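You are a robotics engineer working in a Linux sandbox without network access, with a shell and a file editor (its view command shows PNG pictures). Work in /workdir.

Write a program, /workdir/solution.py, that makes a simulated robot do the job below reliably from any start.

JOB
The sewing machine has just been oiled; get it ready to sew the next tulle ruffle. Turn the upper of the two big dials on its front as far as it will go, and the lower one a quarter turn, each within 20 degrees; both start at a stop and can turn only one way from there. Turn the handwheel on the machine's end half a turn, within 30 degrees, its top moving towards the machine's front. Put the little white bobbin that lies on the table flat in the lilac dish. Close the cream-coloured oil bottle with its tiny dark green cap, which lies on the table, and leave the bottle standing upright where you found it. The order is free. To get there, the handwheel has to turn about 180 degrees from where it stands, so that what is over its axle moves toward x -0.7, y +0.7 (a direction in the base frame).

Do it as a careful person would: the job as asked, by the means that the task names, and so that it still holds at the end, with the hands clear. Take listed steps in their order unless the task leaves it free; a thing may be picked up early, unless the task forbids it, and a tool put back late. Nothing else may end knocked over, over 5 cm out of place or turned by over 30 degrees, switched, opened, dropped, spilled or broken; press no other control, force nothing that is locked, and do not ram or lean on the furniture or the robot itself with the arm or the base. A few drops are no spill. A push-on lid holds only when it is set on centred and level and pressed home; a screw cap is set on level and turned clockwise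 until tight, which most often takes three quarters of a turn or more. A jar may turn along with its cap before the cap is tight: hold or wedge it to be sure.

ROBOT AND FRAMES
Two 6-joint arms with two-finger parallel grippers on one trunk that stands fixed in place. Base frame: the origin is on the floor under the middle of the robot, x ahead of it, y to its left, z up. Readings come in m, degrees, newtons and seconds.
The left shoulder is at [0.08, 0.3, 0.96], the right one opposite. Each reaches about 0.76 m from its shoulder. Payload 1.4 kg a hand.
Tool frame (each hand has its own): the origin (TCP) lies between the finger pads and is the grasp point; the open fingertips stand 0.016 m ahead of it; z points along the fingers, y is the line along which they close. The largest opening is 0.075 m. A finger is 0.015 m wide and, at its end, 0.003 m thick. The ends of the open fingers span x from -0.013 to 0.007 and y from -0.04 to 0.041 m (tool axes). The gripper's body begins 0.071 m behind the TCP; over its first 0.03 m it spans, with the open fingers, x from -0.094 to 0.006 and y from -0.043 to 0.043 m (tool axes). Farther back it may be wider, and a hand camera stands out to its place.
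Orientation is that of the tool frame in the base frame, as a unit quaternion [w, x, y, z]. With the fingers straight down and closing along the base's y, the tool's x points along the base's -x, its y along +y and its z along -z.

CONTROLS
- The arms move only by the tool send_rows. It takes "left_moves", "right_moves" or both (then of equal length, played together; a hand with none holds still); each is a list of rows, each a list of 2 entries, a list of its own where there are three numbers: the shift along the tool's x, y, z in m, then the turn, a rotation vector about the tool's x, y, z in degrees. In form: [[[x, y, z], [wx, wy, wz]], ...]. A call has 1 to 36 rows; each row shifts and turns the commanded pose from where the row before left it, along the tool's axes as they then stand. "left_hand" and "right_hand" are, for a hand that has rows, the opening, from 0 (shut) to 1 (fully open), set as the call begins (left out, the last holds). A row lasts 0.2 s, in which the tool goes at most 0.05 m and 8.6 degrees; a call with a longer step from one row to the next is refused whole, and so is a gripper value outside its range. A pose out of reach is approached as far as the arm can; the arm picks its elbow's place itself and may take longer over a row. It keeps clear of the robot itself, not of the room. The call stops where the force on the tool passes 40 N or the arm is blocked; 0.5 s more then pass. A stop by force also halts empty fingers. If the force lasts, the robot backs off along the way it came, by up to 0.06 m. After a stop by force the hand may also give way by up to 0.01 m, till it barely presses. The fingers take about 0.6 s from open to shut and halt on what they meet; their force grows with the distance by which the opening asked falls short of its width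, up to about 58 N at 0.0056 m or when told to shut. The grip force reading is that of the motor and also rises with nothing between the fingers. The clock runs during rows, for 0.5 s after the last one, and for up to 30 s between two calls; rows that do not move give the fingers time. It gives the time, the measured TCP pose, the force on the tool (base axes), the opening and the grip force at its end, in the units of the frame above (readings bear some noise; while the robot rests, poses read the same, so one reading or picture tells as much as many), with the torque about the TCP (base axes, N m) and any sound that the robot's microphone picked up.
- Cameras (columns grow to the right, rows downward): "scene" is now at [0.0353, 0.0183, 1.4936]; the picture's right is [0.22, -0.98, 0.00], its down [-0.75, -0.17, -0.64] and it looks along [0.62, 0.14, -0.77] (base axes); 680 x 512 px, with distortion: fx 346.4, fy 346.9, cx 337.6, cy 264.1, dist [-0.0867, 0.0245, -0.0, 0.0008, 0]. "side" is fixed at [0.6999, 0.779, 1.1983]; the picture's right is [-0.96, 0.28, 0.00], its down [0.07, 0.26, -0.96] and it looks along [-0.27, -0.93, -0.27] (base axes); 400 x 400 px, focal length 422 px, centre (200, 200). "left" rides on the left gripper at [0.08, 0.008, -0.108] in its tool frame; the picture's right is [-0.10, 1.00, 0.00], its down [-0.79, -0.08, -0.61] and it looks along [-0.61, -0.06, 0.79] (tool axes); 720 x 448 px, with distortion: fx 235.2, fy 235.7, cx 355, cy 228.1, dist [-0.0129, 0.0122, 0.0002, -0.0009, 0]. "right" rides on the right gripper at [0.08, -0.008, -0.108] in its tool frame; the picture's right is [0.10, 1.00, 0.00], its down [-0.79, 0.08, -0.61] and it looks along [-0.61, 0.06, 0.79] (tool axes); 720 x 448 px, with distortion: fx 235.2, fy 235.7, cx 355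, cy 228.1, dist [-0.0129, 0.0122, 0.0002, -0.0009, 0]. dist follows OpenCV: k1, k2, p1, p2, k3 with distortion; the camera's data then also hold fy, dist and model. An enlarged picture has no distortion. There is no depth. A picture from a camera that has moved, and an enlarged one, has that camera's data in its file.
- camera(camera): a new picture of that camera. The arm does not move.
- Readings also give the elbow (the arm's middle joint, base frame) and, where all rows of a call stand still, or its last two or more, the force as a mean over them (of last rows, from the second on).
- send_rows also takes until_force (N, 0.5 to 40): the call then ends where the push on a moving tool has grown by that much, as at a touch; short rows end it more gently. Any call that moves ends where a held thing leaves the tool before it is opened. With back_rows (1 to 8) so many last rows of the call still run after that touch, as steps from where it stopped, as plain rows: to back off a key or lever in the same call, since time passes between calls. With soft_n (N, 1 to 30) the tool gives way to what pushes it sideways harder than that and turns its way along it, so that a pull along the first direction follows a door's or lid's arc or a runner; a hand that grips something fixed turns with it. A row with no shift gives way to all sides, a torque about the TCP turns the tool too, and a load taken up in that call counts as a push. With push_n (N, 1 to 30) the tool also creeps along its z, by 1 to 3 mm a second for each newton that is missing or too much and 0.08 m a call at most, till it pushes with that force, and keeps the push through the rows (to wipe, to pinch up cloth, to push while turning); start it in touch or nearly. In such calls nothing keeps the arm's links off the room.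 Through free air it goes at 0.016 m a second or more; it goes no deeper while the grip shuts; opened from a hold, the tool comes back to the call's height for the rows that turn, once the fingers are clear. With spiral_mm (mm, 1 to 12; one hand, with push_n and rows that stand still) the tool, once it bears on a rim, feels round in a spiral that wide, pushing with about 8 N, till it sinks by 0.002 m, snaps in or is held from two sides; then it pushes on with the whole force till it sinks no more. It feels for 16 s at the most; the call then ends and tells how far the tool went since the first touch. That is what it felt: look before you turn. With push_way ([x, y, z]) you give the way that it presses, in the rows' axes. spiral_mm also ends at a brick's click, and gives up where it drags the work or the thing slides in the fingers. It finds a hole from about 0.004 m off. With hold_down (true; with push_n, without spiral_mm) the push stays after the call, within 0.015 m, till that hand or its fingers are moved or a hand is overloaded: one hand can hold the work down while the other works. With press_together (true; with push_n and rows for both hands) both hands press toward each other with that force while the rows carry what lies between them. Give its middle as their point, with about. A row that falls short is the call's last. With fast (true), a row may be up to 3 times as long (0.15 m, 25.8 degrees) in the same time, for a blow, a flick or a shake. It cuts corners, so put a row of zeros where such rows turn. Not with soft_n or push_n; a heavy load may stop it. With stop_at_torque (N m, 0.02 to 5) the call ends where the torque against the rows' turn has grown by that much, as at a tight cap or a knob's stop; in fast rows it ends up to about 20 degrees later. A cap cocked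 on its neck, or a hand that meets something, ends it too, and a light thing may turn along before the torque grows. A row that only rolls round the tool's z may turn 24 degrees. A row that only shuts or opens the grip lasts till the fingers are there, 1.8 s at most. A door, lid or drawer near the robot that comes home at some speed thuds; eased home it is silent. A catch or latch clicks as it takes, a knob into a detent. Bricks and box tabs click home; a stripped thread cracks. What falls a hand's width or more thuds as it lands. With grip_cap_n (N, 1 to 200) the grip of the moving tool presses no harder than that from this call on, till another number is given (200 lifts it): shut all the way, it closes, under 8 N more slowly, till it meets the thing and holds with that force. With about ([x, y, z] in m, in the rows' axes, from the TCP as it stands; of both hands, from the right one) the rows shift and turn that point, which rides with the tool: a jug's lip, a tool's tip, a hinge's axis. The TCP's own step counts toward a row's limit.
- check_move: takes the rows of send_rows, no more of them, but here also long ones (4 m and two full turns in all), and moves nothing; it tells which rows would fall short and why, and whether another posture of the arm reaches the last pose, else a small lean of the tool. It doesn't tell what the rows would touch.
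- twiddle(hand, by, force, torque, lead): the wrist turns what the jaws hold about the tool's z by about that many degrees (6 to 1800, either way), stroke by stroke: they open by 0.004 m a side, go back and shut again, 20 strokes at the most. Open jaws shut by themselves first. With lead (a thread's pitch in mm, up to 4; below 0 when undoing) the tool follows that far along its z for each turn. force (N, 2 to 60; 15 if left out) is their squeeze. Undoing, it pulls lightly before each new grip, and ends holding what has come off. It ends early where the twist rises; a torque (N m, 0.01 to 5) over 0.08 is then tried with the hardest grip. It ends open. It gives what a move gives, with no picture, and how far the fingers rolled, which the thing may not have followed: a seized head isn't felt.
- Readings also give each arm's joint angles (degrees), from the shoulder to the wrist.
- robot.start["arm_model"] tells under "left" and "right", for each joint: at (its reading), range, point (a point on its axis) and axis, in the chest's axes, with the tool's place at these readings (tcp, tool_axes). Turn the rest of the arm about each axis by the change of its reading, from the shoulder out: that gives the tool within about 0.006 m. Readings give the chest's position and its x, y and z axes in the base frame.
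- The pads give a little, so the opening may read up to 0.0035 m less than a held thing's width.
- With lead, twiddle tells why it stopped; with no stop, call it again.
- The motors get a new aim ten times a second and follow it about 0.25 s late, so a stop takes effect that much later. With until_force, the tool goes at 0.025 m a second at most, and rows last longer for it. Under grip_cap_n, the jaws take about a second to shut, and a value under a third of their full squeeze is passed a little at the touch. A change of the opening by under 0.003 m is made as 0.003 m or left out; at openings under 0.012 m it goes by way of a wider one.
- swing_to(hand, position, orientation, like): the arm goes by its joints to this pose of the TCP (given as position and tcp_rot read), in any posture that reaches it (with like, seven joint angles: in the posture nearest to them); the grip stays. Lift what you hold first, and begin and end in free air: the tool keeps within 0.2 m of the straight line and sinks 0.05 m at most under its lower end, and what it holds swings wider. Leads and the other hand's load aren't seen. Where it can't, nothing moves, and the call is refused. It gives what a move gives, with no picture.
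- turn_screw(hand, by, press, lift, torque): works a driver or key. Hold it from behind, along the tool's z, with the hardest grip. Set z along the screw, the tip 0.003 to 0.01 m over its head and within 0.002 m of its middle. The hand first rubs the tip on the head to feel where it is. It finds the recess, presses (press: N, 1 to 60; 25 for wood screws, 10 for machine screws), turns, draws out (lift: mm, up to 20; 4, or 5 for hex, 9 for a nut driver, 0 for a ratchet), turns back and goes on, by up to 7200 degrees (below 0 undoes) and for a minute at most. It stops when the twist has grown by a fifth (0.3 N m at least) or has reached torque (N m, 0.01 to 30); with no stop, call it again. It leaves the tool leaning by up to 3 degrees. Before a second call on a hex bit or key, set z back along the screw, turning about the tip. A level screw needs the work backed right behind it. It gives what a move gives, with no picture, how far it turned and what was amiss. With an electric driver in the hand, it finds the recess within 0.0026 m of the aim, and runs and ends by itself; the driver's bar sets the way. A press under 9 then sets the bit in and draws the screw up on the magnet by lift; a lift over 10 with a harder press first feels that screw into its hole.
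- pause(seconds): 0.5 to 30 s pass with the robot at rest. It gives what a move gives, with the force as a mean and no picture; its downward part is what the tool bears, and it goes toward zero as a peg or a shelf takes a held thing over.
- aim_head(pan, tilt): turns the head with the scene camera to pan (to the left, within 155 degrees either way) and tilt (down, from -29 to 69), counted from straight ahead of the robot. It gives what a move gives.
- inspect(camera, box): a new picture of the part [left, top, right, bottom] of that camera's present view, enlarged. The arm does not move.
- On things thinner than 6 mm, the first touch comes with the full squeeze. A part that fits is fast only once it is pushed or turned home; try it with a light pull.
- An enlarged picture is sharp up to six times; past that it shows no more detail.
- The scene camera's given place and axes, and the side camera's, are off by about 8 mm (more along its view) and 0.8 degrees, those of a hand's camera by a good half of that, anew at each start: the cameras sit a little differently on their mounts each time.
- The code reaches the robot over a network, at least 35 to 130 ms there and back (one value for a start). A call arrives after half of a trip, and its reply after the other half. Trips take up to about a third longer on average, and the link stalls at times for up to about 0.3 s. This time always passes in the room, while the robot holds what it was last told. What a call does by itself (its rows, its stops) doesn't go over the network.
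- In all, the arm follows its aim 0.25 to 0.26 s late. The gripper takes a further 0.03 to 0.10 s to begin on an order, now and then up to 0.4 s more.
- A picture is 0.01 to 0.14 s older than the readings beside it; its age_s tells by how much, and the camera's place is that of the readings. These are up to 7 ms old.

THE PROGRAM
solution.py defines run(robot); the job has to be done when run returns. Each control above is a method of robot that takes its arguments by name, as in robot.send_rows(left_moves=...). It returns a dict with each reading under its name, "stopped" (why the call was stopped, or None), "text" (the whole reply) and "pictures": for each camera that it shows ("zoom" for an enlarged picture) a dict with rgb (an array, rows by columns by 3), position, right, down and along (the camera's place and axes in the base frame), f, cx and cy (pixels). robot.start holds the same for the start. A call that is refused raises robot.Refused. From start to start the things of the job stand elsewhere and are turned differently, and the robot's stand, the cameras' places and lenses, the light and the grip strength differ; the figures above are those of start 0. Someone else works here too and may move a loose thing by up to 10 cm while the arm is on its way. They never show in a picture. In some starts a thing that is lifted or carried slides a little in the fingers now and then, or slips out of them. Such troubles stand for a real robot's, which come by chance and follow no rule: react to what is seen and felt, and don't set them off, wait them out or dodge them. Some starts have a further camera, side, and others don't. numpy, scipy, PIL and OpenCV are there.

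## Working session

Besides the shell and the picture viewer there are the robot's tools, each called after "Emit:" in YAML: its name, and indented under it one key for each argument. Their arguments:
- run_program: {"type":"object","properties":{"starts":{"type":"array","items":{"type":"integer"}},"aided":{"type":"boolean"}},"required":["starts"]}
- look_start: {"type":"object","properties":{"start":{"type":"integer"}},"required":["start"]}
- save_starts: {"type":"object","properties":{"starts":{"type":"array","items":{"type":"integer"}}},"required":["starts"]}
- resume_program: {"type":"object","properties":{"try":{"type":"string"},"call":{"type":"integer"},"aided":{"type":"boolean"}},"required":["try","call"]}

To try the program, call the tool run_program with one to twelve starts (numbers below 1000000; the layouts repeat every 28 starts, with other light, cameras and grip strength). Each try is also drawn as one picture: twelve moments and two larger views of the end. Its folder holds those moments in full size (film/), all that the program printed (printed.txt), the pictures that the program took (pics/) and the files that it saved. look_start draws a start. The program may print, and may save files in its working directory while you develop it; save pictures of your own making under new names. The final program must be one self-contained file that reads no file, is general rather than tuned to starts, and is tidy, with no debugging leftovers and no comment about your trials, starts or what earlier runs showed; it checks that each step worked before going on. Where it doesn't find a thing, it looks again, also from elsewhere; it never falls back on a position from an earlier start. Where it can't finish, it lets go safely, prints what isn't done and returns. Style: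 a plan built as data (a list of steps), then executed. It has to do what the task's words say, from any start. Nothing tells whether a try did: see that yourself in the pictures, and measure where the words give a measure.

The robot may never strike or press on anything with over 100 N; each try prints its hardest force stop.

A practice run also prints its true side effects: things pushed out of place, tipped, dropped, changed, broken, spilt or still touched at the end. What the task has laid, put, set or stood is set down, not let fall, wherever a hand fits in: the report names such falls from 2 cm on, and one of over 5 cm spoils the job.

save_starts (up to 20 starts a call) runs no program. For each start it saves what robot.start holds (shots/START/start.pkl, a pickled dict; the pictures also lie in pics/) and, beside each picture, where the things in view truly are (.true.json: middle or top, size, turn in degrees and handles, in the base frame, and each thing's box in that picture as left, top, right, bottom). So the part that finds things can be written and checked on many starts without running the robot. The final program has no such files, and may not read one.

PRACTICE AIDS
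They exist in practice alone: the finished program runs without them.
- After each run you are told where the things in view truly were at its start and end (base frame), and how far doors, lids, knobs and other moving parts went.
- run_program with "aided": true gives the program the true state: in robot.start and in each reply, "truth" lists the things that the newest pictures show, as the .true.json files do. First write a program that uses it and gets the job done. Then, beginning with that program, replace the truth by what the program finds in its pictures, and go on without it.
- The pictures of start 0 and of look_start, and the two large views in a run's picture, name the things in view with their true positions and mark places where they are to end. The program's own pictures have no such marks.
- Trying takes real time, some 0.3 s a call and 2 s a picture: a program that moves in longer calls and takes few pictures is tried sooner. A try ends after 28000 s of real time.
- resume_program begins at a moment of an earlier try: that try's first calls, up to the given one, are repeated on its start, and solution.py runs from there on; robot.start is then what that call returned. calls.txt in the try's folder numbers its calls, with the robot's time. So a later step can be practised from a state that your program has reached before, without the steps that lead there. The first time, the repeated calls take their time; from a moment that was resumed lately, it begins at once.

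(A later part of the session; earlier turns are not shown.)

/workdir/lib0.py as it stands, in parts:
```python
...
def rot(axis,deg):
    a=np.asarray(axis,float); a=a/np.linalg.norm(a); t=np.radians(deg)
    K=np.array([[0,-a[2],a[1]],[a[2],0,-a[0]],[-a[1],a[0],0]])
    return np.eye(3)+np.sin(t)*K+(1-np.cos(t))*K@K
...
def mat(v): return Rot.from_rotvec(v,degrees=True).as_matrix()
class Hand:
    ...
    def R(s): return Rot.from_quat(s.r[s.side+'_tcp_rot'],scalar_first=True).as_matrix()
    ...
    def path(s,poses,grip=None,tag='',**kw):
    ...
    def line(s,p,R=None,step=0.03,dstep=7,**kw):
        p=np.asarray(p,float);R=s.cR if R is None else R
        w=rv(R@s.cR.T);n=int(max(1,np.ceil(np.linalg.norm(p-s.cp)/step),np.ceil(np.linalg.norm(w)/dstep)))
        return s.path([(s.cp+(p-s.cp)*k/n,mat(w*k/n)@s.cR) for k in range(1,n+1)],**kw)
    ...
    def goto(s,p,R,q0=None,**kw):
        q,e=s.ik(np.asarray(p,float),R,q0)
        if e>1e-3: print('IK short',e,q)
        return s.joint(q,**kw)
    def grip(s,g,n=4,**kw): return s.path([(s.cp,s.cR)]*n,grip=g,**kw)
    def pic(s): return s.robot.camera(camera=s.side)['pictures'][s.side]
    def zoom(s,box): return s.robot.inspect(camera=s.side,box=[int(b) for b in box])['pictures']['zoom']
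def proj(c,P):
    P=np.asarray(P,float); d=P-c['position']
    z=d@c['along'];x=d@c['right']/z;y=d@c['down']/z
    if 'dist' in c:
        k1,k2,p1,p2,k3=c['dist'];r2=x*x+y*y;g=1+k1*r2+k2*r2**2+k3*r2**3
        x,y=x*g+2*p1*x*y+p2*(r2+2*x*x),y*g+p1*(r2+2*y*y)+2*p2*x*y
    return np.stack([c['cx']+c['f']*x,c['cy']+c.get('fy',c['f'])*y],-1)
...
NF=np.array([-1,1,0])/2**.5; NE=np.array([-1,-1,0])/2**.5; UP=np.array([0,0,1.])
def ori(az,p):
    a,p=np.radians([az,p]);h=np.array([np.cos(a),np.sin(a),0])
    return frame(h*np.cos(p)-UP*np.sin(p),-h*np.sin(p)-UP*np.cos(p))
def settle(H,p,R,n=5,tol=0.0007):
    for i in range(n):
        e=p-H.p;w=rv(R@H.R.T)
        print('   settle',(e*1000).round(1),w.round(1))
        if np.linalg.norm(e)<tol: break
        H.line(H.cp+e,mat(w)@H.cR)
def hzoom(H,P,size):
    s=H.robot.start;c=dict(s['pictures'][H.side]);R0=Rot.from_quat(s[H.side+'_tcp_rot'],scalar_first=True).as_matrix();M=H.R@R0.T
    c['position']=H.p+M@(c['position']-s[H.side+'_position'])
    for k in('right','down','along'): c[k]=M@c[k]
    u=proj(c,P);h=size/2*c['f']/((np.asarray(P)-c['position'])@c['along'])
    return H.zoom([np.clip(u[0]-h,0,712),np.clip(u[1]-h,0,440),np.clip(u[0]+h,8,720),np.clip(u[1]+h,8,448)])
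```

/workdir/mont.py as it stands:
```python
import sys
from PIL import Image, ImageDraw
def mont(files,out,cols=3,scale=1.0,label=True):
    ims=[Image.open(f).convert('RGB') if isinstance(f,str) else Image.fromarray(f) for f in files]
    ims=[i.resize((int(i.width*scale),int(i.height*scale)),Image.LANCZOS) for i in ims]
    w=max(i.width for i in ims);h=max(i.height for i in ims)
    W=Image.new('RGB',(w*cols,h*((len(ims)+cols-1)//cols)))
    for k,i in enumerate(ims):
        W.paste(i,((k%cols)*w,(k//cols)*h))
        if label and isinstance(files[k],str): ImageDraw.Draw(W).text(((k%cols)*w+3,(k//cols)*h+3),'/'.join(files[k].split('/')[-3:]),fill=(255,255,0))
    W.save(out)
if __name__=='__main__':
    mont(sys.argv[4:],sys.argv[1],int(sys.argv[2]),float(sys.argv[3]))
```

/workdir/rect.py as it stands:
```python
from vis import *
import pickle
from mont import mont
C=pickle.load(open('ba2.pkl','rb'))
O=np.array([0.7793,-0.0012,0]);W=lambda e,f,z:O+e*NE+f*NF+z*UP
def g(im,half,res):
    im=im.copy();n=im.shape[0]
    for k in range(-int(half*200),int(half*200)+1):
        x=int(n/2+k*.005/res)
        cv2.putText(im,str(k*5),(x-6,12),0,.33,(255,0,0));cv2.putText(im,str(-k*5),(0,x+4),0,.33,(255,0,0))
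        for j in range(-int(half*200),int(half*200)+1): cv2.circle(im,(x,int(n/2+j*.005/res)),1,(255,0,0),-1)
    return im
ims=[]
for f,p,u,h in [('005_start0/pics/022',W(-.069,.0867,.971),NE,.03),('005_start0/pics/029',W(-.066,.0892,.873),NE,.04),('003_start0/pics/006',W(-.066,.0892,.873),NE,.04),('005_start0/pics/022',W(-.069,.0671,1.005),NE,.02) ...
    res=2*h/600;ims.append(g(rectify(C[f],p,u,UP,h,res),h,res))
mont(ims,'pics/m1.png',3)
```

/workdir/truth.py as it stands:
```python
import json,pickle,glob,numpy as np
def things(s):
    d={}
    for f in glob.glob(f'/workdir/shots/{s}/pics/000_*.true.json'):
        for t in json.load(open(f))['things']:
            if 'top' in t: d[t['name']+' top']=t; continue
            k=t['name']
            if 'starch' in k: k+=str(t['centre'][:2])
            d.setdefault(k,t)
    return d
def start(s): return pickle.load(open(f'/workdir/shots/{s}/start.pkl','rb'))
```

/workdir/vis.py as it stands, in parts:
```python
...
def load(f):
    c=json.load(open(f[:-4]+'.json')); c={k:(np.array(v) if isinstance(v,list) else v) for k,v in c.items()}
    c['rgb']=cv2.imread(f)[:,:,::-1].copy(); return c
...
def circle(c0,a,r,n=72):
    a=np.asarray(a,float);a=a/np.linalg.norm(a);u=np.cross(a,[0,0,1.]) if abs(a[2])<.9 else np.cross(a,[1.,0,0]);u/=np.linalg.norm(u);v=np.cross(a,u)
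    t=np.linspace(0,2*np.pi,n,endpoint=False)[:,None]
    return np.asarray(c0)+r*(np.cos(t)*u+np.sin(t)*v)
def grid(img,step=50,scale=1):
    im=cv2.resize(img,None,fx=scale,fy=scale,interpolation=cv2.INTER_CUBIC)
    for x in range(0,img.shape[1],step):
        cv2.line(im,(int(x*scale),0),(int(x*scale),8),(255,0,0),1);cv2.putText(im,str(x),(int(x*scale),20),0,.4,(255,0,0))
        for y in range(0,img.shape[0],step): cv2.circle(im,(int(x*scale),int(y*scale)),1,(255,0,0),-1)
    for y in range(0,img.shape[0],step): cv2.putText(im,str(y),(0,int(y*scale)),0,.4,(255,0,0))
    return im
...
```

View /workdir/pics/m1.png

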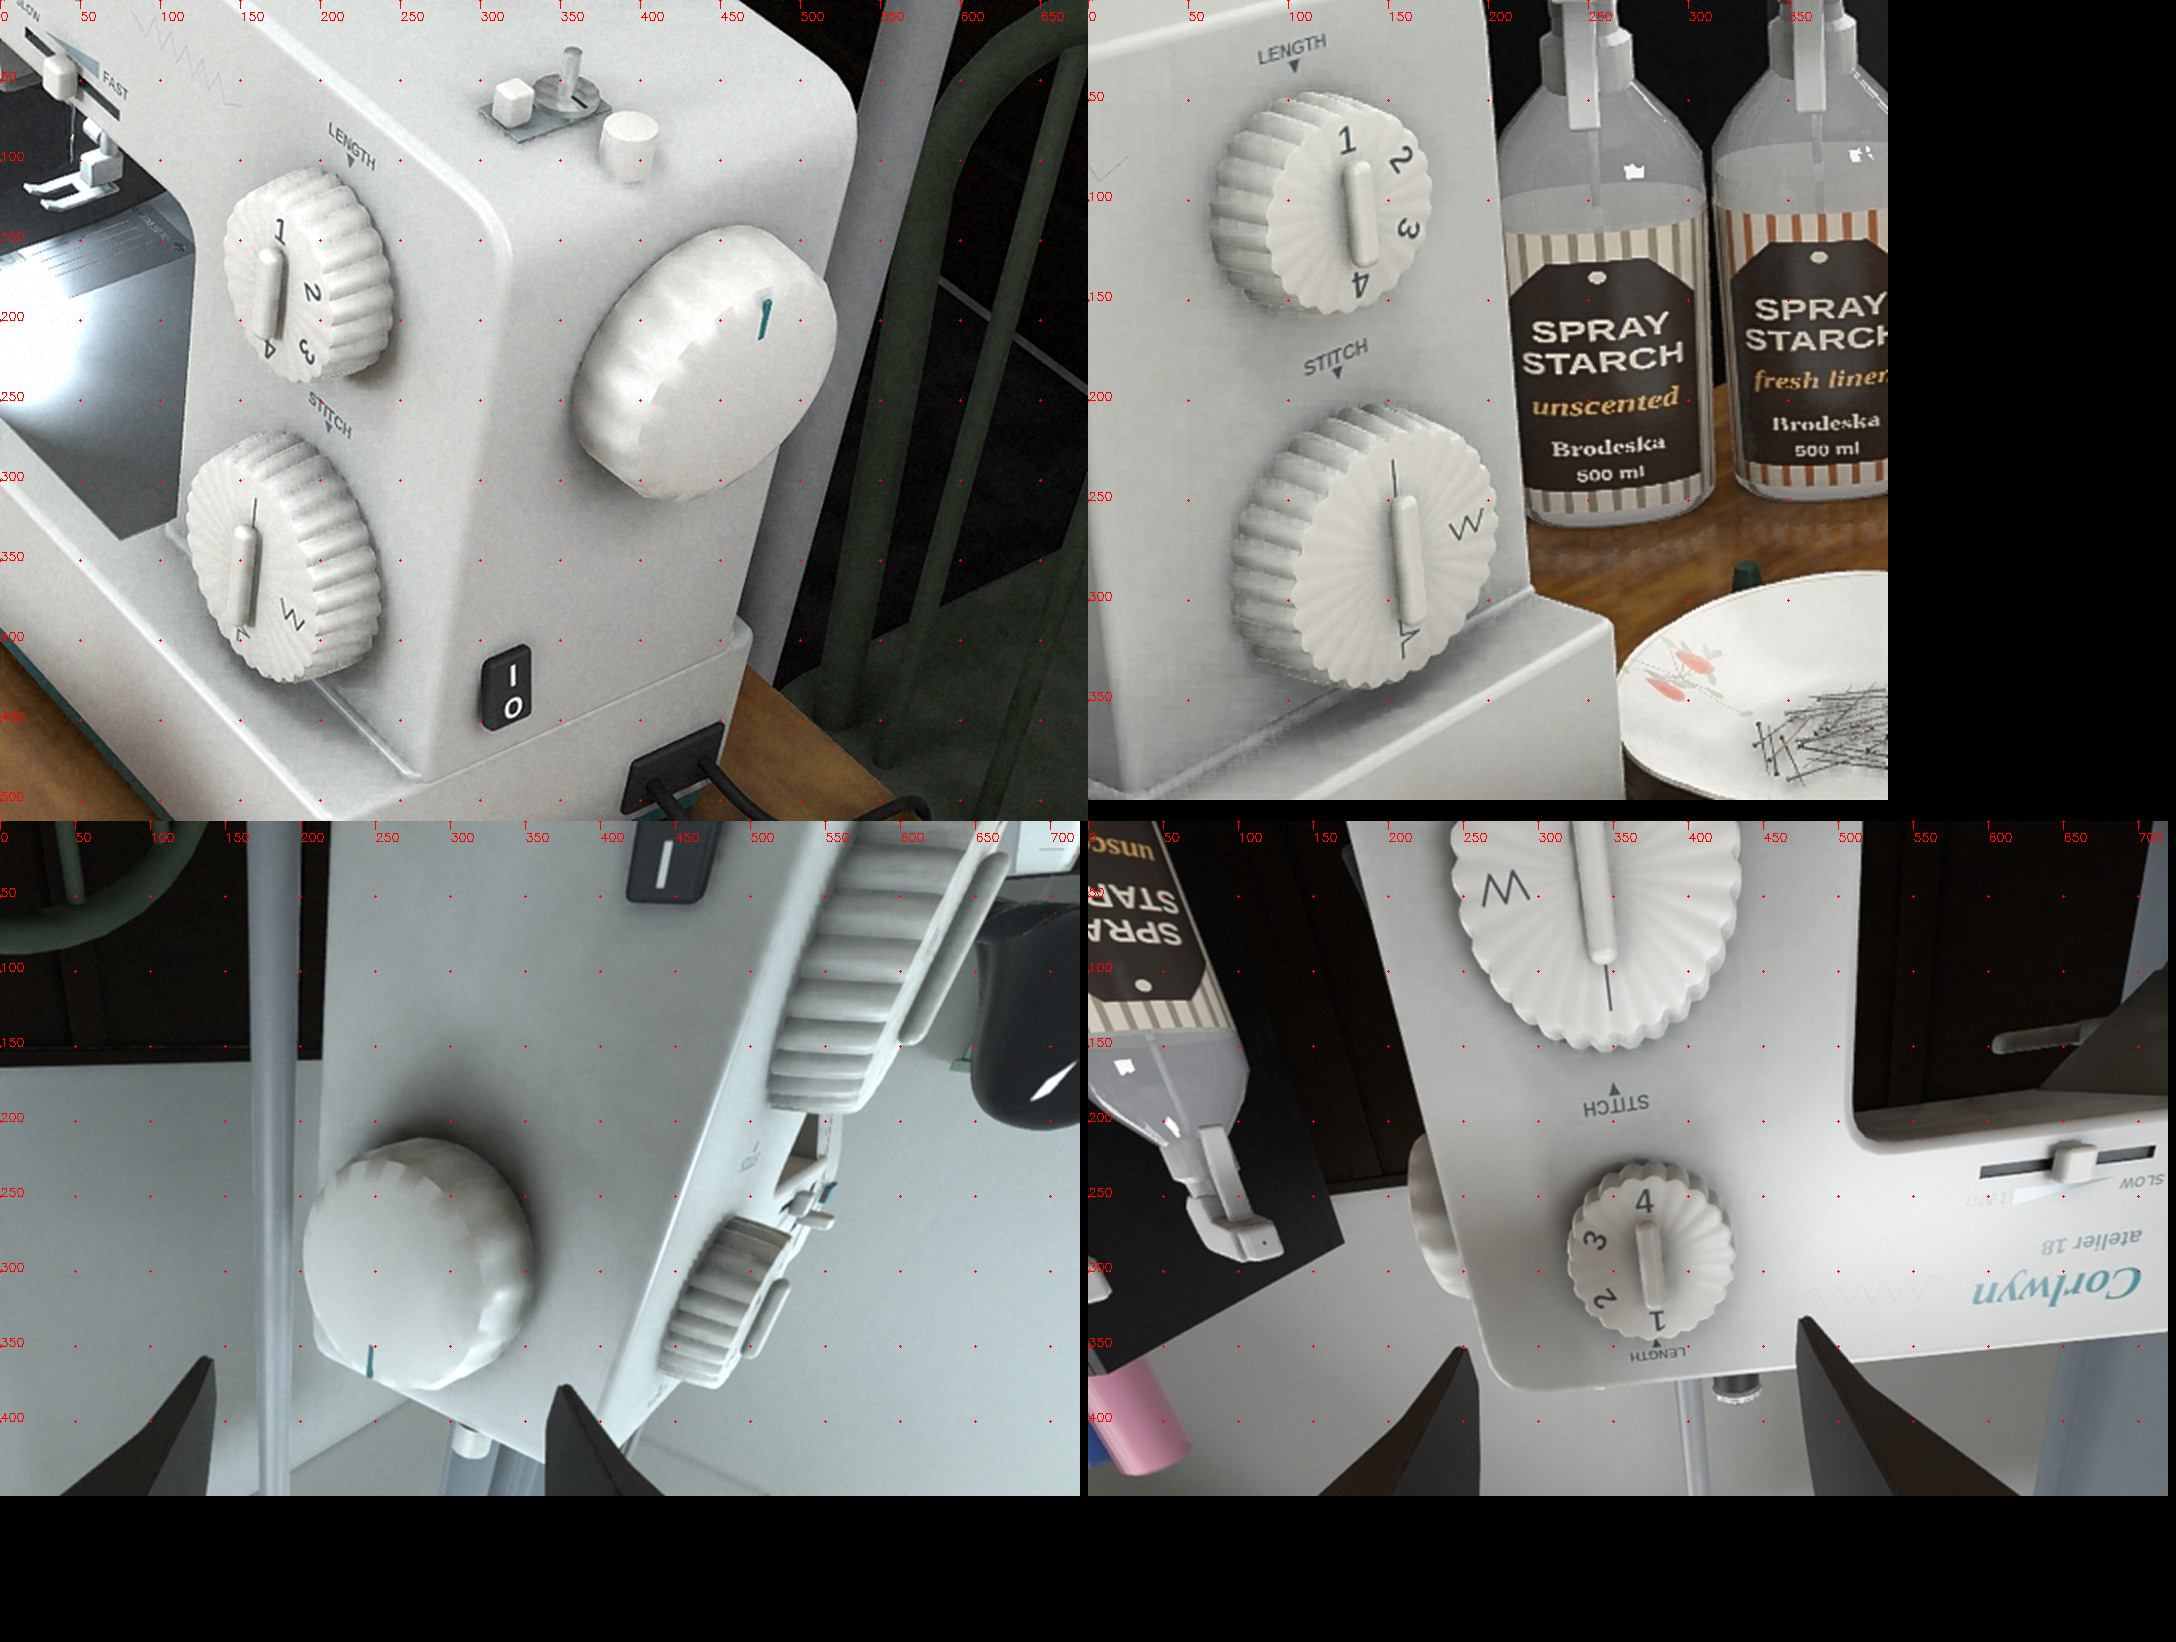

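```bash
cd /workdir; python3 - <<'E'
s=open('rect.py').read()
s=s.replace(",('005_start0/pics/021',W(-.19,.0671,.98),NE,.06)",",('003_start0/pics/001',W(.006,.01,.91),-NF,.1)")
open('rect.py','w').write(s)
E
python3 rect.py && python3 -c "
from PIL import Image; print(Image.open('/workdir/pics/m1.png').size)"
```

```text
(1800, 1200)
```

View /workdir/pics/m1.png

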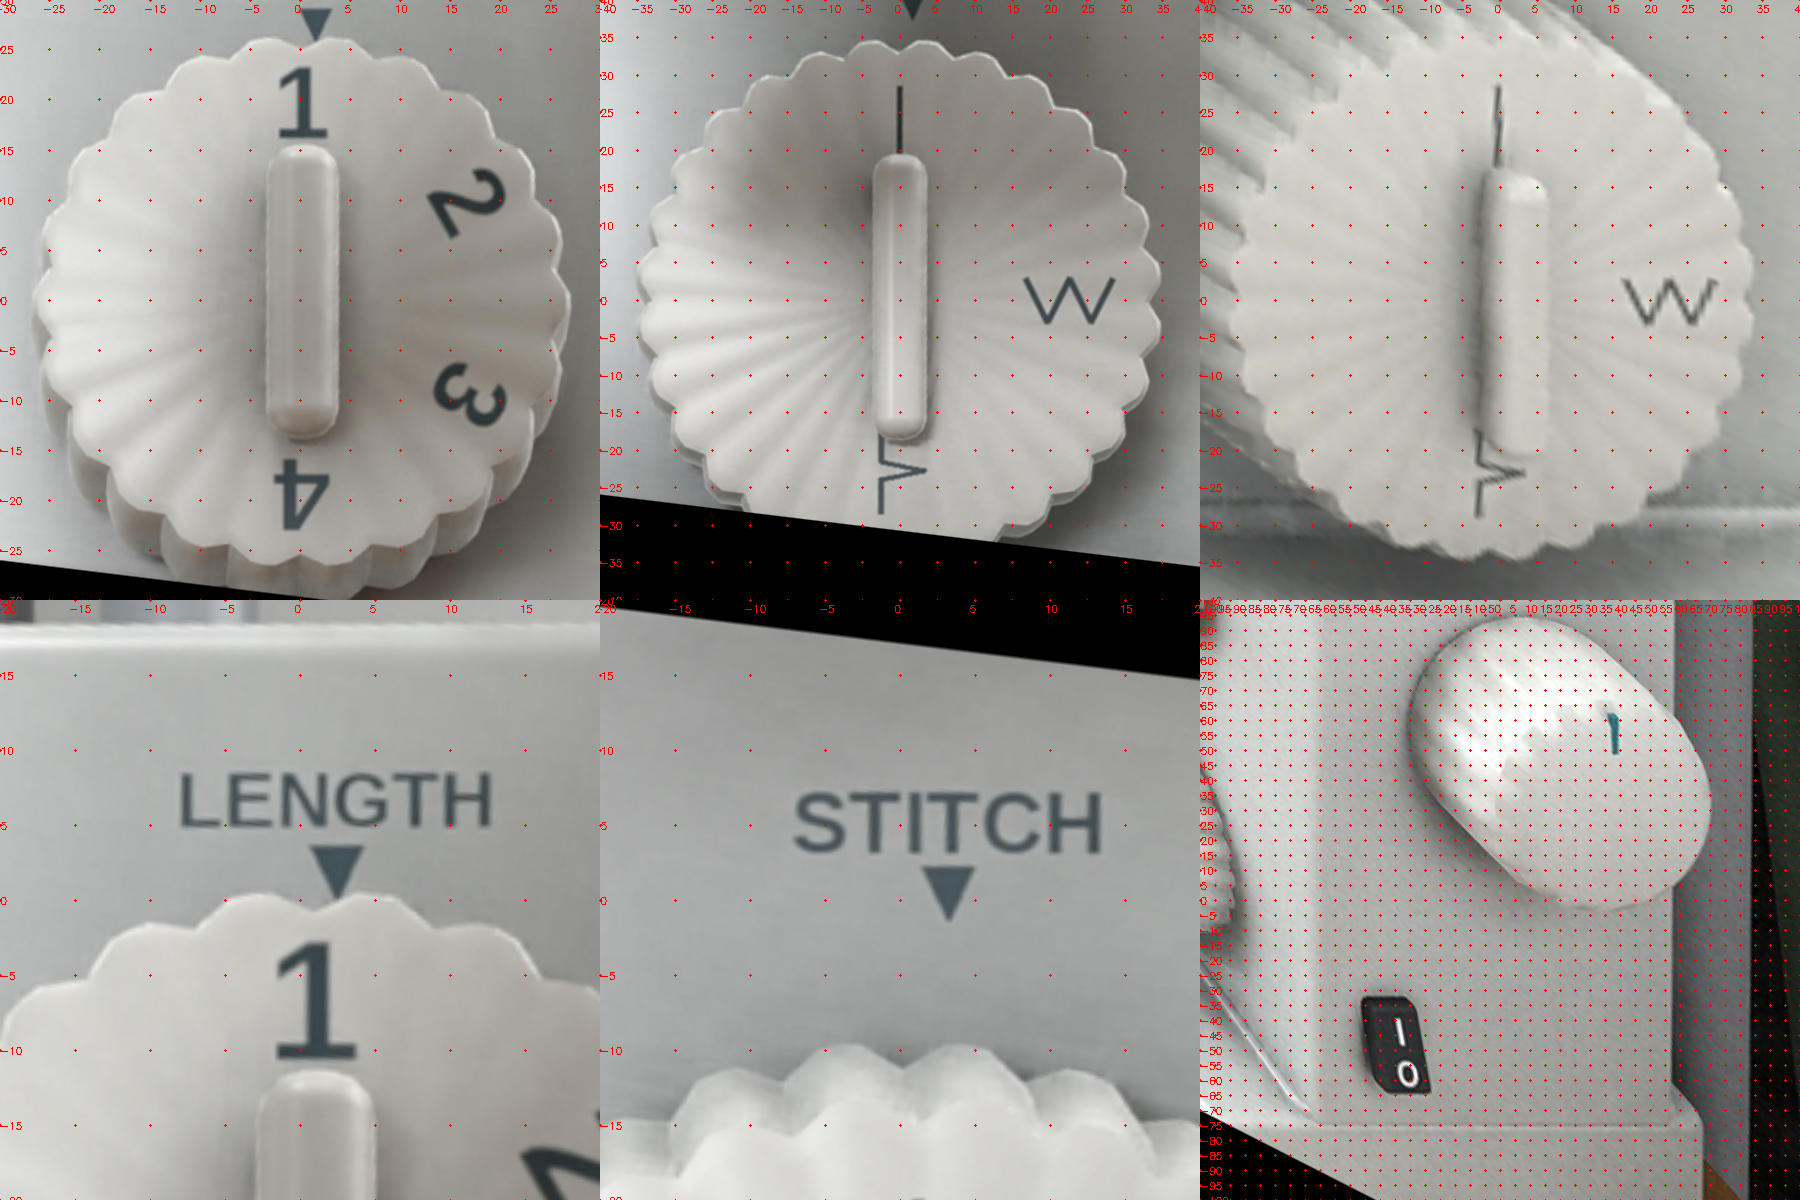

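```bash
cd /workdir; python3 -c "
from vis import *
from mont import mont
d='runs/005_start0/pics/'
ims=[grid(load(d+f)['rgb'],50,1) for f in ['003_zoom.png','007_zoom.png','085_right.png','088_right.png']]
mont(ims,'pics/m1.png',2)"
```

```text
(no output)
```

View /workdir/pics/m1.png

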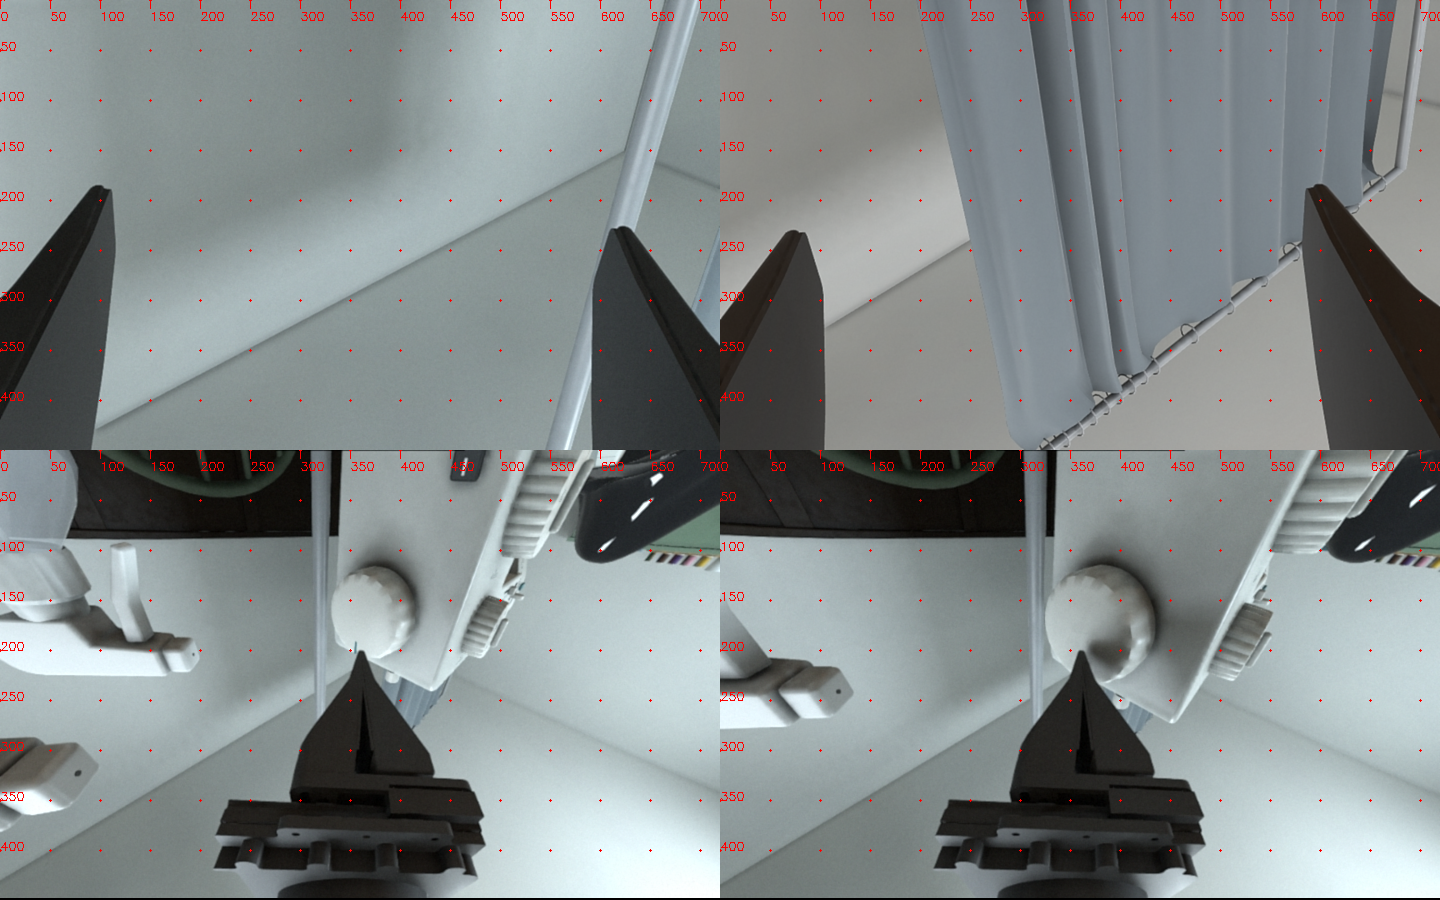

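```bash
cd /workdir; cat > lib1.py <<'E'
import cv2
from scipy.optimize import least_squares
def ray(c,uv):
    uv=np.asarray(uv,float);x=(uv[...,0]-c['cx'])/c['f'];y=(uv[...,1]-c['cy'])/c.get('fy',c['f'])
    if 'dist' in c:
        k1,k2,p1,p2,k3=c['dist'];x0,y0=x,y
        for _ in range(8):
            r2=x*x+y*y;g=1+k1*r2+k2*r2**2+k3*r2**3
            x,y=(x0-2*p1*x*y-p2*(r2+2*x*x))/g,(y0-p1*(r2+2*y*y)-2*p2*x*y)/g
    d=x[...,None]*c['right']+y[...,None]*c['down']+c['along']
    return d/np.linalg.norm(d,axis=-1,keepdims=True)
def strokes(lines,step=1.0):
    out=[]
    for l in lines:
        l=np.array(l,float).reshape(-1,2);s=np.r_[0,np.cumsum(np.linalg.norm(np.diff(l,axis=0),axis=1))]
        t=np.linspace(0,s[-1],int(s[-1]/step)+2);out.append(np.c_[np.interp(t,s,l[:,0]),np.interp(t,s,l[:,1])])
    return np.concatenate(out)/1000
def arc(r,a0,a1,n): 
    t=np.radians(np.linspace(a0,a1,n));return np.c_[np.cos(t),np.sin(t)]*r
INK={'upper':strokes([[-1.9,21.4,.5,22.8,.5,16.6],[-2,16.6,2.6,16.6],[17.2,12.4,18.5,12.7,19.7,11.8,20.1,10.4,19.4,9.3,18,9.3,15.5,10.2,13.4,10.3,15.3,6.4],[15.8,-6.7,14.5,-7.1,13.8,-8.6,14,-10.2,15.2,-10.7,16.7,-10.2,17.2,-11.7,18.5,-12.2,19.8,-11.2,20.1,-9.8,19.4,-8.9],[-2.5,-17.8,2.7,-17.8,-.8,-22.7,-1.1,-16.1]]),
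 'lower':strokes([[0,20,0,28.5],[16.7,2.8,19.6,-3,22.7,2.9,25.6,-3,28.5,2.8],[-2.5,-20,-2.5,-21.5,3.3,-22.8,-2.5,-24,-2.5,-28.4]]),
 'label':np.r_[strokes([[-7.6,8.3,-7.6,5.3,-5.6,5.3],[-2.4,8.2,-4.5,8.2,-4.5,5.3,-2.3,5.3],[-1.2,5.2,-1.2,8.2,1.2,5.2,1.2,8.2],[5,8,2.7,7.8,2.7,5.7,5.2,5.5],[6.2,8.2,8.8,8.2],[7.5,8.2,7.5,5.2],[9.9,8.3,9.9,5.2],[12.3,8.3,12.3,5.2],[1.3,3.2,3.6,3.2,2.4,1.2]])+[-.069,1.005],
   strokes([[-4.2,6.6,-6.6,6.5,-4.1,4.2,-6.7,3.8],[-3.1,6.8,-.2,6.8],[-1.7,6.8,-1.7,3.4],[.9,7,.9,3.4],[2,6.8,4.9,6.8],[3.5,6.8,3.5,3.4],[8.8,6.4,6,6.4,6,4,8.8,4],[10.2,7,10.2,3.4],[13,7,13,3.4],[2,1.8,4.4,1.8,3.2,-.3]])+[-.066,.92]]}
BLANK={'upper':np.r_[arc(.019,115,245,12),arc(.0195,60,-60,3)],'lower':np.r_[arc(.024,115,245,12),arc(.024,30,65,4),arc(.024,-30,-65,4)]}
DIAL={'upper':np.array([-.069,.0867,.971]),'lower':np.array([-.066,.0892,.873])}
def on_dial(name,pts,deg):
    t=np.radians(np.asarray(deg,float))[...,None];x=pts[:,0]*np.cos(t)-pts[:,1]*np.sin(t);z=pts[:,0]*np.sin(t)+pts[:,1]*np.cos(t)
    return DIAL[name]+np.stack([x,0*x,z],-1)
LABEL=np.c_[INK['label'][:,0],np.full(len(INK['label']),.0671),INK['label'][:,1]]
MM=np.c_[NE,NF,UP]
def sample(im,uv,out):
    uv=np.asarray(uv,np.float32);sh=uv.shape[:-1];uv=uv.reshape(-1,2)
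    from scipy.ndimage import map_coordinates
    return map_coordinates(im,[uv[:,1],uv[:,0]],order=1,cval=out).reshape(sh)
def inkdist(c,mmpx):
    g=cv2.GaussianBlur(c['rgb'][...,0].astype(np.float32),(0,0),max(.6,.15/mmpx));k=int(3.5/mmpx)|1
    cl=cv2.morphologyEx(g,cv2.MORPH_CLOSE,cv2.getStructuringElement(cv2.MORPH_ELLIPSE,(k,k)))
    D=1-g/np.maximum(cl,1);m=(D>.25)&(cl>.3*np.percentile(g,90))
    return (cv2.distanceTransform((~m).astype(np.uint8),cv2.DIST_L2,5)*mmpx).astype(np.float32),m
def fitfront(c,O,M=MM,span=.02,dbg=None):
    """O,M: prior machine origin, axes. returns O,M,angles,quality"""
    mid=np.array([-.068,.08,.93]);C=O+M@mid;v=C-c['position'];dist=np.linalg.norm(v);v/=dist
    mmpx=1000*(v@c['along'])*dist/c['f'];d,m=inkdist(c,mmpx)
    a=np.cross(v,UP);a/=np.linalg.norm(a);b=np.cross(v,a)
    near=np.exp(-d**2/(2*1.5**2))
    g=np.arange(-span,span+1e-6,.0015);S=np.array([i*a+j*b+k*v for i in g for j in g for k in(-.6*span,0,.6*span)])
    A=np.arange(0,360,8)
    def look(P): 
        u=np.rint(proj(c,P)).astype(int);ok=(u[...,0]>=0)&(u[...,0]<near.shape[1])&(u[...,1]>=0)&(u[...,1]<near.shape[0])
        return np.where(ok,near[u[...,1]*ok,u[...,0]*ok],0)
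    sc=look(O+LABEL[::3]@M.T+S[:,None]).mean(-1)-.5*look(O+(LABEL[::3]+[0,0,.009])@M.T+S[:,None]).mean(-1)
    keep=np.argsort(-sc)[:300];S=S[keep];sc=sc[keep];ang={}
    for n in DIAL:
        s=look(O+on_dial(n,INK[n][::2],A)@M.T+S[:,None,None]).mean(-1)-look(O+on_dial(n,BLANK[n],A)@M.T+S[:,None,None]).mean(-1)
        sc=sc+s.max(1);ang[n]=A[s.argmax(1)]
    i=sc.argmax();x=np.r_[S[i]*1000,0,0,0,ang['upper'][i],ang['lower'][i]]
    def pose(x): 
        M1=mat(x[3:6])@M;return C+x[:3]/1000-M1@mid,M1
    def dists(x,dd):
        O1,M1=pose(x);return [sample(dd,proj(c,O1+P@M1.T),5) for P in(LABEL,on_dial('upper',INK['upper'],x[6]),on_dial('lower',INK['lower'],x[7]))]
    ins=cv2.distanceTransform(m.astype(np.uint8),cv2.DIST_L2,5)*mmpx
    dd=cv2.GaussianBlur(d-np.minimum(ins,.4)+.4,(0,0),.25/mmpx)
    for fs in(1.5,.6):
        x=least_squares(lambda x:np.r_[np.concatenate(dists(x,dd)),x[:3]/15,x[3:6]/4],x,loss='cauchy',f_scale=fs,diff_step=None,jac='3-point',x_scale=1,max_nfev=40).x
    q=[float((e<.5).mean()) for e in dists(x,d)]
    O1,M1=pose(x)
    if dbg is not None:
        im=c['rgb'].copy();im[m]=(255,255,0)
        for P in(LABEL,on_dial('upper',INK['upper'],x[6]),on_dial('lower',INK['lower'],x[7])):
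            for u in proj(c,O1+P@M1.T): cv2.circle(im,(int(u[0]),int(u[1])),1,(255,0,0),-1)
        dbg.append(im)
    return O1,M1,dict(upper=(x[6]+90)%360-90,lower=(x[7]+90)%360-90),np.round(q,2),x[:6].round(1)
def tips(c,p,R,w):
    """true camera place minus given, in tool axes"""
    T=np.array([.006,0,.016]);cam=R.T@(c['position']-p);v=T-cam;v[1]=0;v/=np.linalg.norm(v);up=np.array([v[2],0,-v[0]])
    res=1e-4;ys=np.arange(-.012,.012,res);us=np.arange(.01,-.014,-res);out=[]
    for s in(-1,1):
        P=T+[0,s*w/2,0]+ys[None,:,None]*np.array([0,s,0])+us[:,None,None]*up
        g=sample(c['rgb'].astype(np.float32).mean(2),proj(c,p+P@R.T),255)
        lo=np.percentile(g[-40:],15);hi=np.percentile(g[:40],30)
        m=g<(lo+hi)/2;n,lab,st,_=cv2.connectedComponentsWithStats(m.astype(np.uint8));k=1+st[1:,4].argmax();m=lab==k
        top=st[k,1];inner=np.mean([m[r].argmax() for r in range(top+10,top+20)])
        out.append(T+[0,s*(w/2+ys[0]+inner*res),0]+us[top]*up)
    a,b=out;scale=w/np.linalg.norm(b-a);mid=cam+((a+b)/2-cam)*scale
    return T-mid,np.degrees(np.arctan2((b-a)@up,b[1]-a[1])),lo,hi
E
cat > t5.py <<'E'
exec(open('lib0.py').read());exec(open('lib1.py').read())
from vis import load
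from mont import mont
import time
O=np.array([0.7793,-0.0012,0]);dbg=[]
for f in ['005_start0/pics/021','005_start0/pics/028','005_start0/pics/022','003_start0/pics/001','003_start0/pics/006','004_start0/pics/028']:
    t=time.time();print(f,fitfront(load('runs/'+f+'_zoom.png'),O,dbg=dbg)[2:],time.time()-t)
mont(dbg,'pics/m1.png',2)
from truth import start
s0=start(0)
for f,side in(('003','right'),('007','left')):
    c=load('runs/005_start0/pics/%s_zoom.png'%f);c0=s0['pictures'][side];R0=Rot.from_quat(s0[side+'_tcp_rot'],scalar_first=True).as_matrix()
    cf=load('runs/005_start0/pics/%03d_%s.png'%(int(f)-1,side))
    Mx=np.c_[cf['right'],cf['down'],cf['along']]@np.c_[c0['right'],c0['down'],c0['along']].T;R=Mx@R0;p=c['position']-Mx@(c0['position']-s0[side+'_position'])
    print(tips(c,p,R,.075))
E
python3 t5.py
```

```text
005_start0/pics/021 ({'upper': np.float64(0.15953834102469955), 'lower': np.float64(91.7823658629485)}, array([0.8 , 0.99, 0.35]), array([ 3.5, -0.7, -8.3, -0.6,  1.8,  1.3])) 0.2343158721923828
005_start0/pics/028 ({'upper': np.float64(0.33040933703597375), 'lower': np.float64(-0.208154433854574)}, array([0.54, 0.87, 0.96]), array([ 3.3,  0.5, -8. , -0.3,  2. ,  0.6])) 0.21027088165283203
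005_start0/pics/022 ({'upper': np.float64(-0.28508624102779834), 'lower': np.float64(0.0)}, array([0.5, 1. , 0. ]), array([ 2.2,  0.4, -8.5, -0.6,  2.3,  0.1])) 0.24070167541503906
003_start0/pics/001 ({'upper': np.float64(-0.4341483694524726), 'lower': np.float64(-0.025309352442789645)}, array([0.87, 0.97, 0.89]), array([ -5.7, -11. ,   9.8,   0.3,   0.1,  -0.7])) 0.20393657684326172
003_start0/pics/006 ({'upper': np.float64(0.24392880767544511), 'lower': np.float64(-0.043552156860656055)}, array([0.74, 0.97, 0.98]), array([-2.5, -4.6,  9.3, -0.5, -0.6, -0.1])) 0.1593921184539795
004_start0/pics/028 ({'upper': np.float64(0.72060662153838), 'lower': np.float64(88.94840131152677)}, array([0.5 , 0.51, 0.11]), array([ 4.6, -1.8, -8.8, -0.2,  1.3, -0.7])) 0.1873307228088379
(array([-0.0005, -0.0023,  0.003 ]), np.float64(0.4494281950823227), np.float32(55.544838), np.float32(140.61502))
(array([-0.0016, -0.0004,  0.0035]), np.float64(0.22311327845480464), np.float32(29.175251), np.float32(126.26729))
```

```bash
cd /workdir; cat > t6.py <<'E'
exec(open('lib0.py').read());exec(open('lib1.py').read())
from truth import start
for side in('left','right'):
    A=[]
    for s in range(40):
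        s0=start(s);c=s0['pictures'][side];R=Rot.from_quat(s0[side+'_tcp_rot'],scalar_first=True).as_matrix();p=np.array(s0[side+'_position'])
        try: d,a,lo,hi=tips(c,p,R,s0[side+'_gripper_width'])
        except Exception as e: continue
        if hi>1.7*lo and abs(a)<1.5: A.append(np.r_[d*1000,a,R.T@(c['position']-p)*1000,c['f']])
    A=np.array(A);print(side,len(A),np.median(A,0),A.std(0));print(A[:12].round(1))
E
python3 t6.py
```

```text
left 12 [  -2.8002   -0.0497    3.8343    0.0011   79.6197    8.0634 -108.6061  235.2   ] [4.3028 2.1448 3.9889 0.5125 0.7522 0.5684 0.1438 0.    ]
[[  -2.1   -0.2    4.1    0.1   79.8    8.5 -108.6  235.2]
 [  -4.4    4.5    6.1   -0.6   80.6    7.2 -108.7  235.2]
 [   1.4   -1.4   -1.4   -0.4   81.3    7.9 -108.5  235.2]
 [  -4.1    3.6    2.3   -0.3   79.1    7.2 -108.5  235.2]
 [   2.5   -0.8    6.2   -0.2   79.3    7.3 -108.8  235.2]
 [ -10.3    2.7   14.9   -1.4   78.9    7.7 -108.8  235.2]
 [  -1.7    3.3    8.4    0.4   79.     8.2 -108.5  235.2]
 [   5.     0.3    0.6    0.3   78.6    8.4 -108.9  235.2]
 [  -3.8   -0.7    3.3    0.4   80.1    7.3 -108.7  235.2]
 [   5.2   -1.5    2.3    0.3   79.8    8.8 -108.8  235.2]
 [  -4.8   -2.     3.6    0.2   79.5    8.5 -108.5  235.2]
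 [  -3.5    0.1    5.5   -0.1   80.4    8.2 -108.5  235.2]]
right 7 [ -11.5623   -0.8032    0.6793    0.       80.6033   -8.1902 -108.3464  235.2   ] [10.1903  2.9298 14.0313  0.1634  1.3482  0.7985  0.2316  0.    ]
[[ -19.3    0.3   16.6    0.    78.4   -8.3 -108.6  235.2]
 [ -15.5   -3.2    8.8    0.    78.9   -6.6 -108.   235.2]
 [ -11.6   -0.6    0.7    0.    81.2   -8.6 -108.7  235.2]
 [  13.4   -8.   -29.6    0.5   81.1   -8.3 -108.2  235.2]
 [ -17.7    1.7   12.7    0.    80.6   -6.5 -108.3  235.2]
 [ -11.4   -1.     0.3    0.    81.2   -7.7 -108.1  235.2]
 [ -11.    -0.8   -0.3    0.    77.8   -8.2 -108.5  235.2]]
```

```bash
cd /workdir; cat > lib2.py <<'E'
def calib(H):
    y=.3 if H.side=='left' else -.3
    H.goto([0.42,y,1.1],ori(0,0));c=H.zoom([270,160,450,250]);r=tips(c,H.p,H.R,H.r[H.side+'_gripper_width']);H.off=r[0];print('TIPS',H.side,r)
def fix(H,c):
    c=dict(c);c['position']=c['position']+H.R@H.off;return c
def front(H,O,M,name,size=.2):
    c=fix(H,hzoom(H,O+M@(DIAL[name]+[0,0,-.02 if name=='upper' else .02]),size));r=fitfront(c,O,M);print('FIT',r[0],r[2:]);return r
def now(r): return {t['name']:t['now'] for t in r.get('truth',[]) if 'now' in t}
E
cat > e4.py <<'E'
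def run(robot):
    L=Hand(robot,'left');calib(L)
    O=T(robot,'handwheel','pivot')*[1,1,0];M=MM
    def pose(name,out,roll,tilt=15):
        R=rot(M[:,1],roll)@M@MM.T@ori(-45,tilt);return O+M@(DIAL[name]+[0,out,0])-R[:,2]*.012,R
    p,R=pose('upper',.05,0);L.goto(p,R)
    O,M,a,_,_=front(L,O,M,'upper')
    p,R=pose('upper',.015,-30);L.goto(p,R);settle(L,p,R)
    O,M,a,_,_=front(L,O,M,'upper')
    p,R=pose('upper',.015,-30);settle(L,p,R)
    p1,R=pose('upper',-.008,-30);L.line(L.cp+p1-p,step=.005);L.pic()
    L.grip(0,6,grip_cap_n=25);L.pic()
    for k in range(4):
        c=O+M@DIAL['upper'];p0,R0=L.cp,L.cR
        L.path([(c+rot(M[:,1],t)@(p0-c),rot(M[:,1],t)@R0) for t in(5,10,15)],tag='turn')
        print(now(robot.camera(camera='scene')))
    L.pic();L.grip(1,4);L.line(L.cp+M[:,1]*.04,step=.01)
    O,M,a,_,_=front(L,O,M,'upper')
E
cat lib0.py lib1.py lib2.py e4.py > solution.py
```

```text
(no output)
```

Emit:
run_program:
  starts: [0]
  aided: true

```text
start 0: the program ran to its end; ended at 25 s after 26 calls; force stops 0; side effects: none; picture: runs/007_start0/film.png
truly, at the start (base frame, m): stitch length dial middle [0.772, 0.103, 0.971], turned to 0.0 degrees (shut 0.0, open 180.0); stitch pattern dial middle [0.77, 0.101, 0.873], turned to 0.0 degrees (shut 0.0, open 180.0); handwheel middle [0.769, -0.012, 0.964], turned to 0.0 degrees (shut 0.0, open 360.0); wound bobbin middle [0.441, 0.151, 0.756], turned -2.0 degrees; lilac dish top [0.396, 0.071, 0.754], turned -142.0 degrees; machine oil bottle middle [0.493, -0.135, 0.818], turned 40.0 degrees; starch spray bottle middle [0.627, -0.172, 0.865], turned 173.0 degrees; lilac dish middle [0.396, 0.071, 0.761], turned -142.0 degrees; starch spray trigger middle [0.63,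 -0.15, 0.94], turned to -0.0 degrees (shut 0.0, open 22.0); gathered tulle ruffle middle [0.681, 0.338, 0.78], its own corners [[0.586, 0.308, 0.751], [0.715, 0.427, 0.786], [0.722, 0.435, 0.812], [0.605, 0.328, 0.816]], 44% lying open; starch spray bottle middle [0.709, -0.169, 0.865], turned 177.0 degrees; starch spray trigger middle [0.71, -0.148, 0.94], turned to -0.0 degrees (shut 0.0, open 22.0); sewing machine plug middle [0.272, 0.06, 0.668], turned -45.0 degrees; oil bottle cap middle [0.665, -0.085, 0.757], turned -135.0 degrees; flowered saucer middle [0.639, 0.029, 0.764], turned -135.0 degrees; power switch middle [0.746, 0.027, 0.861], turned to 14.0 degrees (shut -14.0, open 14.0)
truly, at the end (base frame, m): stitch length dial middle [0.772, 0.103, 0.971], turned to 28.4 degrees (shut 0.0, open 180.0); stitch pattern dial middle [0.77, 0.101, 0.873], turned to 0.0 degrees (shut 0.0, open 180.0); handwheel middle [0.769, -0.012, 0.964], turned to 0.0 degrees (shut 0.0, open 360.0); wound bobbin middle [0.441, 0.151, 0.756], turned -2.0 degrees; lilac dish top [0.396, 0.071, 0.754], turned -142.0 degrees; machine oil bottle middle [0.493, -0.135, 0.818], turned 40.0 degrees; bobbin winder middle [0.782, 0.05, 1.029], slid to 0.0 (shut 0.0, open 0.008); power switch middle [0.746, 0.027, 0.861], turned to 14.0 degrees (shut -14.0, open 14.0); winder shaft middle [0.791, 0.041, 1.03], turned to -0.0 degrees (shut 0.0, open 360.0); speed slider middle [0.873, 0.195, 0.959], slid to 0.022 (shut 0.022, open 0.044); stitch width wheel middle [0.874, 0.146, 1.013], turned to -0.0 degrees (shut -50.0, open 50.0); sewing machine middle [0.899, 0.144, 0.919], turned -135.0 degrees; thread spool middle [0.872, 0.054, 1.052], turned -135.0 degrees; thread tension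 wheel middle [0.917, 0.189, 1.013], turned to -0.0 degrees (shut -50.0, open 50.0); reverse lever middle [0.91, 0.237, 0.976], slid to -0.0 (shut 0.0, open 0.012); flowered saucer middle [0.639, 0.029, 0.764], turned -135.0 degrees
truly, parts that move: stitch length dial turns from 0 (shut) to 180 (open) degrees: 0 at the start, 0 to 28.5 on the way, 28.4 at the end; stitch pattern dial turns from 0 (shut) to 180 (open) degrees: 0 at the start, 0 to 0 on the way, 0 at the end; handwheel turns from 0 (shut) to 360 (open) degrees: 0 at the start, 0 to 0 on the way, 0 at the end; starch spray trigger turns from 0 (shut) to 22 (open) degrees: -0 at the start, -0 to -0 on the way, -0 at the end; starch spray trigger turns from 0 (shut) to 22 (open) degrees: -0 at the start, -0 to -0 on the way, -0 at the end; power switch turns from -14 (shut) to 14 (open) degrees: 14 at the start, 14 to 14 on the way, 14 at the end; bobbin winder slides from 0 (shut) to 8 (open) mm: 0 at the start, 0 to 0 on the way, 0 at the end; winder shaft turns from 0 (shut) to 360 (open) degrees: -0 at the start, -0 to -0 on the way, -0 at the end
0.3  0.1 -0.1] q [ 11.7  66.5  37.6   0.9  65.5 -36.3] F [-4.0, 0.9, 0.1] T [0.05, 0.16, -0.1] w 0.0569 22.5  []
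turn left t 17.5 p [0.7609 0.1086 0.9358] err mm [ -9.    2.8 -27.6] deg [ 2.7  3.1 -0.1] q [ 10.4  77.4  17.   17.8  61.7 -25.7] F [2.7, 1.0, 0.4] T [0.19, -0.03, 0.1] w 0.0569 23.2  []
{'stitch length dial': 12.6, 'stitch pattern dial': 0.0, 'handwheel': -0.0, 'bobbin winder': 0.0, 'winder shaft': 0.0, 'stitch width wheel': -0.0, 'speed slider': 0.022, 'power switch': 14.0, 'thread tension wheel': -0.0, 'carrying handle': -0.0, 'presser foot lifter': 0.0}
turn left t 18.8 p [0.7672 0.1094 0.9932] err mm [-2.8  3.5 29.5] deg [  7.9 -12.4   0. ] q [  9.5  74.2  16.8  12.8  59.4 -21. ] F [-6.3, 0.9, 3.0] T [0.21, -0.06, -0.24] w 0.0569 22.9  []
{'stitch length dial': 17.5, 'stitch pattern dial': 0.0, 'handwheel': -0.0, 'bobbin winder': 0.0, 'winder shaft': 0.0, 'stitch width wheel': -0.0, 'speed slider': 0.022, 'power switch': 14.0, 'thread tension wheel': -0.0, 'carrying handle': -0.0, 'presser foot lifter': 0.0}
turn left t 20.0 p [0.7622 0.1113 0.9648] err mm [-8.   5.3  0.7] deg [ 14.6 -16.    0.3] q [  8.8  77.4  14.3  15.4  57.6 -15.5] F [2.7, 0.2, -0.4] T [0.24, 0.14, -0.54] w 0.0569 22.7  []
{'stitch length dial': 23.0, 'stitch pattern dial': 0.0, 'handwheel': -0.0, 'bobbin winder': 0.0, 'winder shaft': 0.0, 'stitch width wheel': -0.0, 'speed slider': 0.022, 'power switch': 14.0, 'thread tension wheel': -0.0, 'carrying handle': -0.0, 'presser foot lifter': 0.0}
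turn left t 21.3 p [0.7626 0.1122 0.968 ] err mm [-7.8  5.9  3.6] deg [ 20.7 -24.1   1.5] q [ 8.1 77.  15.8 12.5 56.2 -9.6] F [2.9, -1.8, 0.4] T [0.12, 0.05, -0.64] w 0.057 23.2  []
{'stitch length dial': 28.3, 'stitch pattern dial': 0.0, 'handwheel': 0.0, 'bobbin winder': 0.0, 'winder shaft': -0.0, 'stitch width wheel': -0.0, 'speed slider': 0.022, 'power switch': 14.0, 'thread tension wheel': -0.0, 'reverse lever': -0.0, 'carrying handle': -0.0}
 left t 23.0 p [0.7505 0.1103 0.9571] err mm [-19.9   4.   -7.3] deg [ 18.5 -18.    0.2] q [ 7.9 76.6 16.2 16.6 54.6 -6.4] F [-3.3, -0.1, -0.2] T [0.04, -0.14, 0.01] w 0.075 0.7  []
 left t 24.4 p [0.7201 0.1358 0.9453] err mm [-21.7   1.5 -19.6] deg [ 18.  -15.8  -0.4] q [ 5.6 58.9 52.6  0.3 51.8 -6.7] F [10.0, -1.7, -1.0] T [0.01, 0.1, 0.1] w 0.0748 0.0  []
FIT [ 0.7607 -0.0078 -0.005 ] ({'upper': np.float64(28.36057657115647), 'lower': np.float64(-0.30746231178717665)}, array([0.83, 0.99, 0.67]), array([0.6, 3.7, 2.1, 0.1, 0.1, 0.8]))
```

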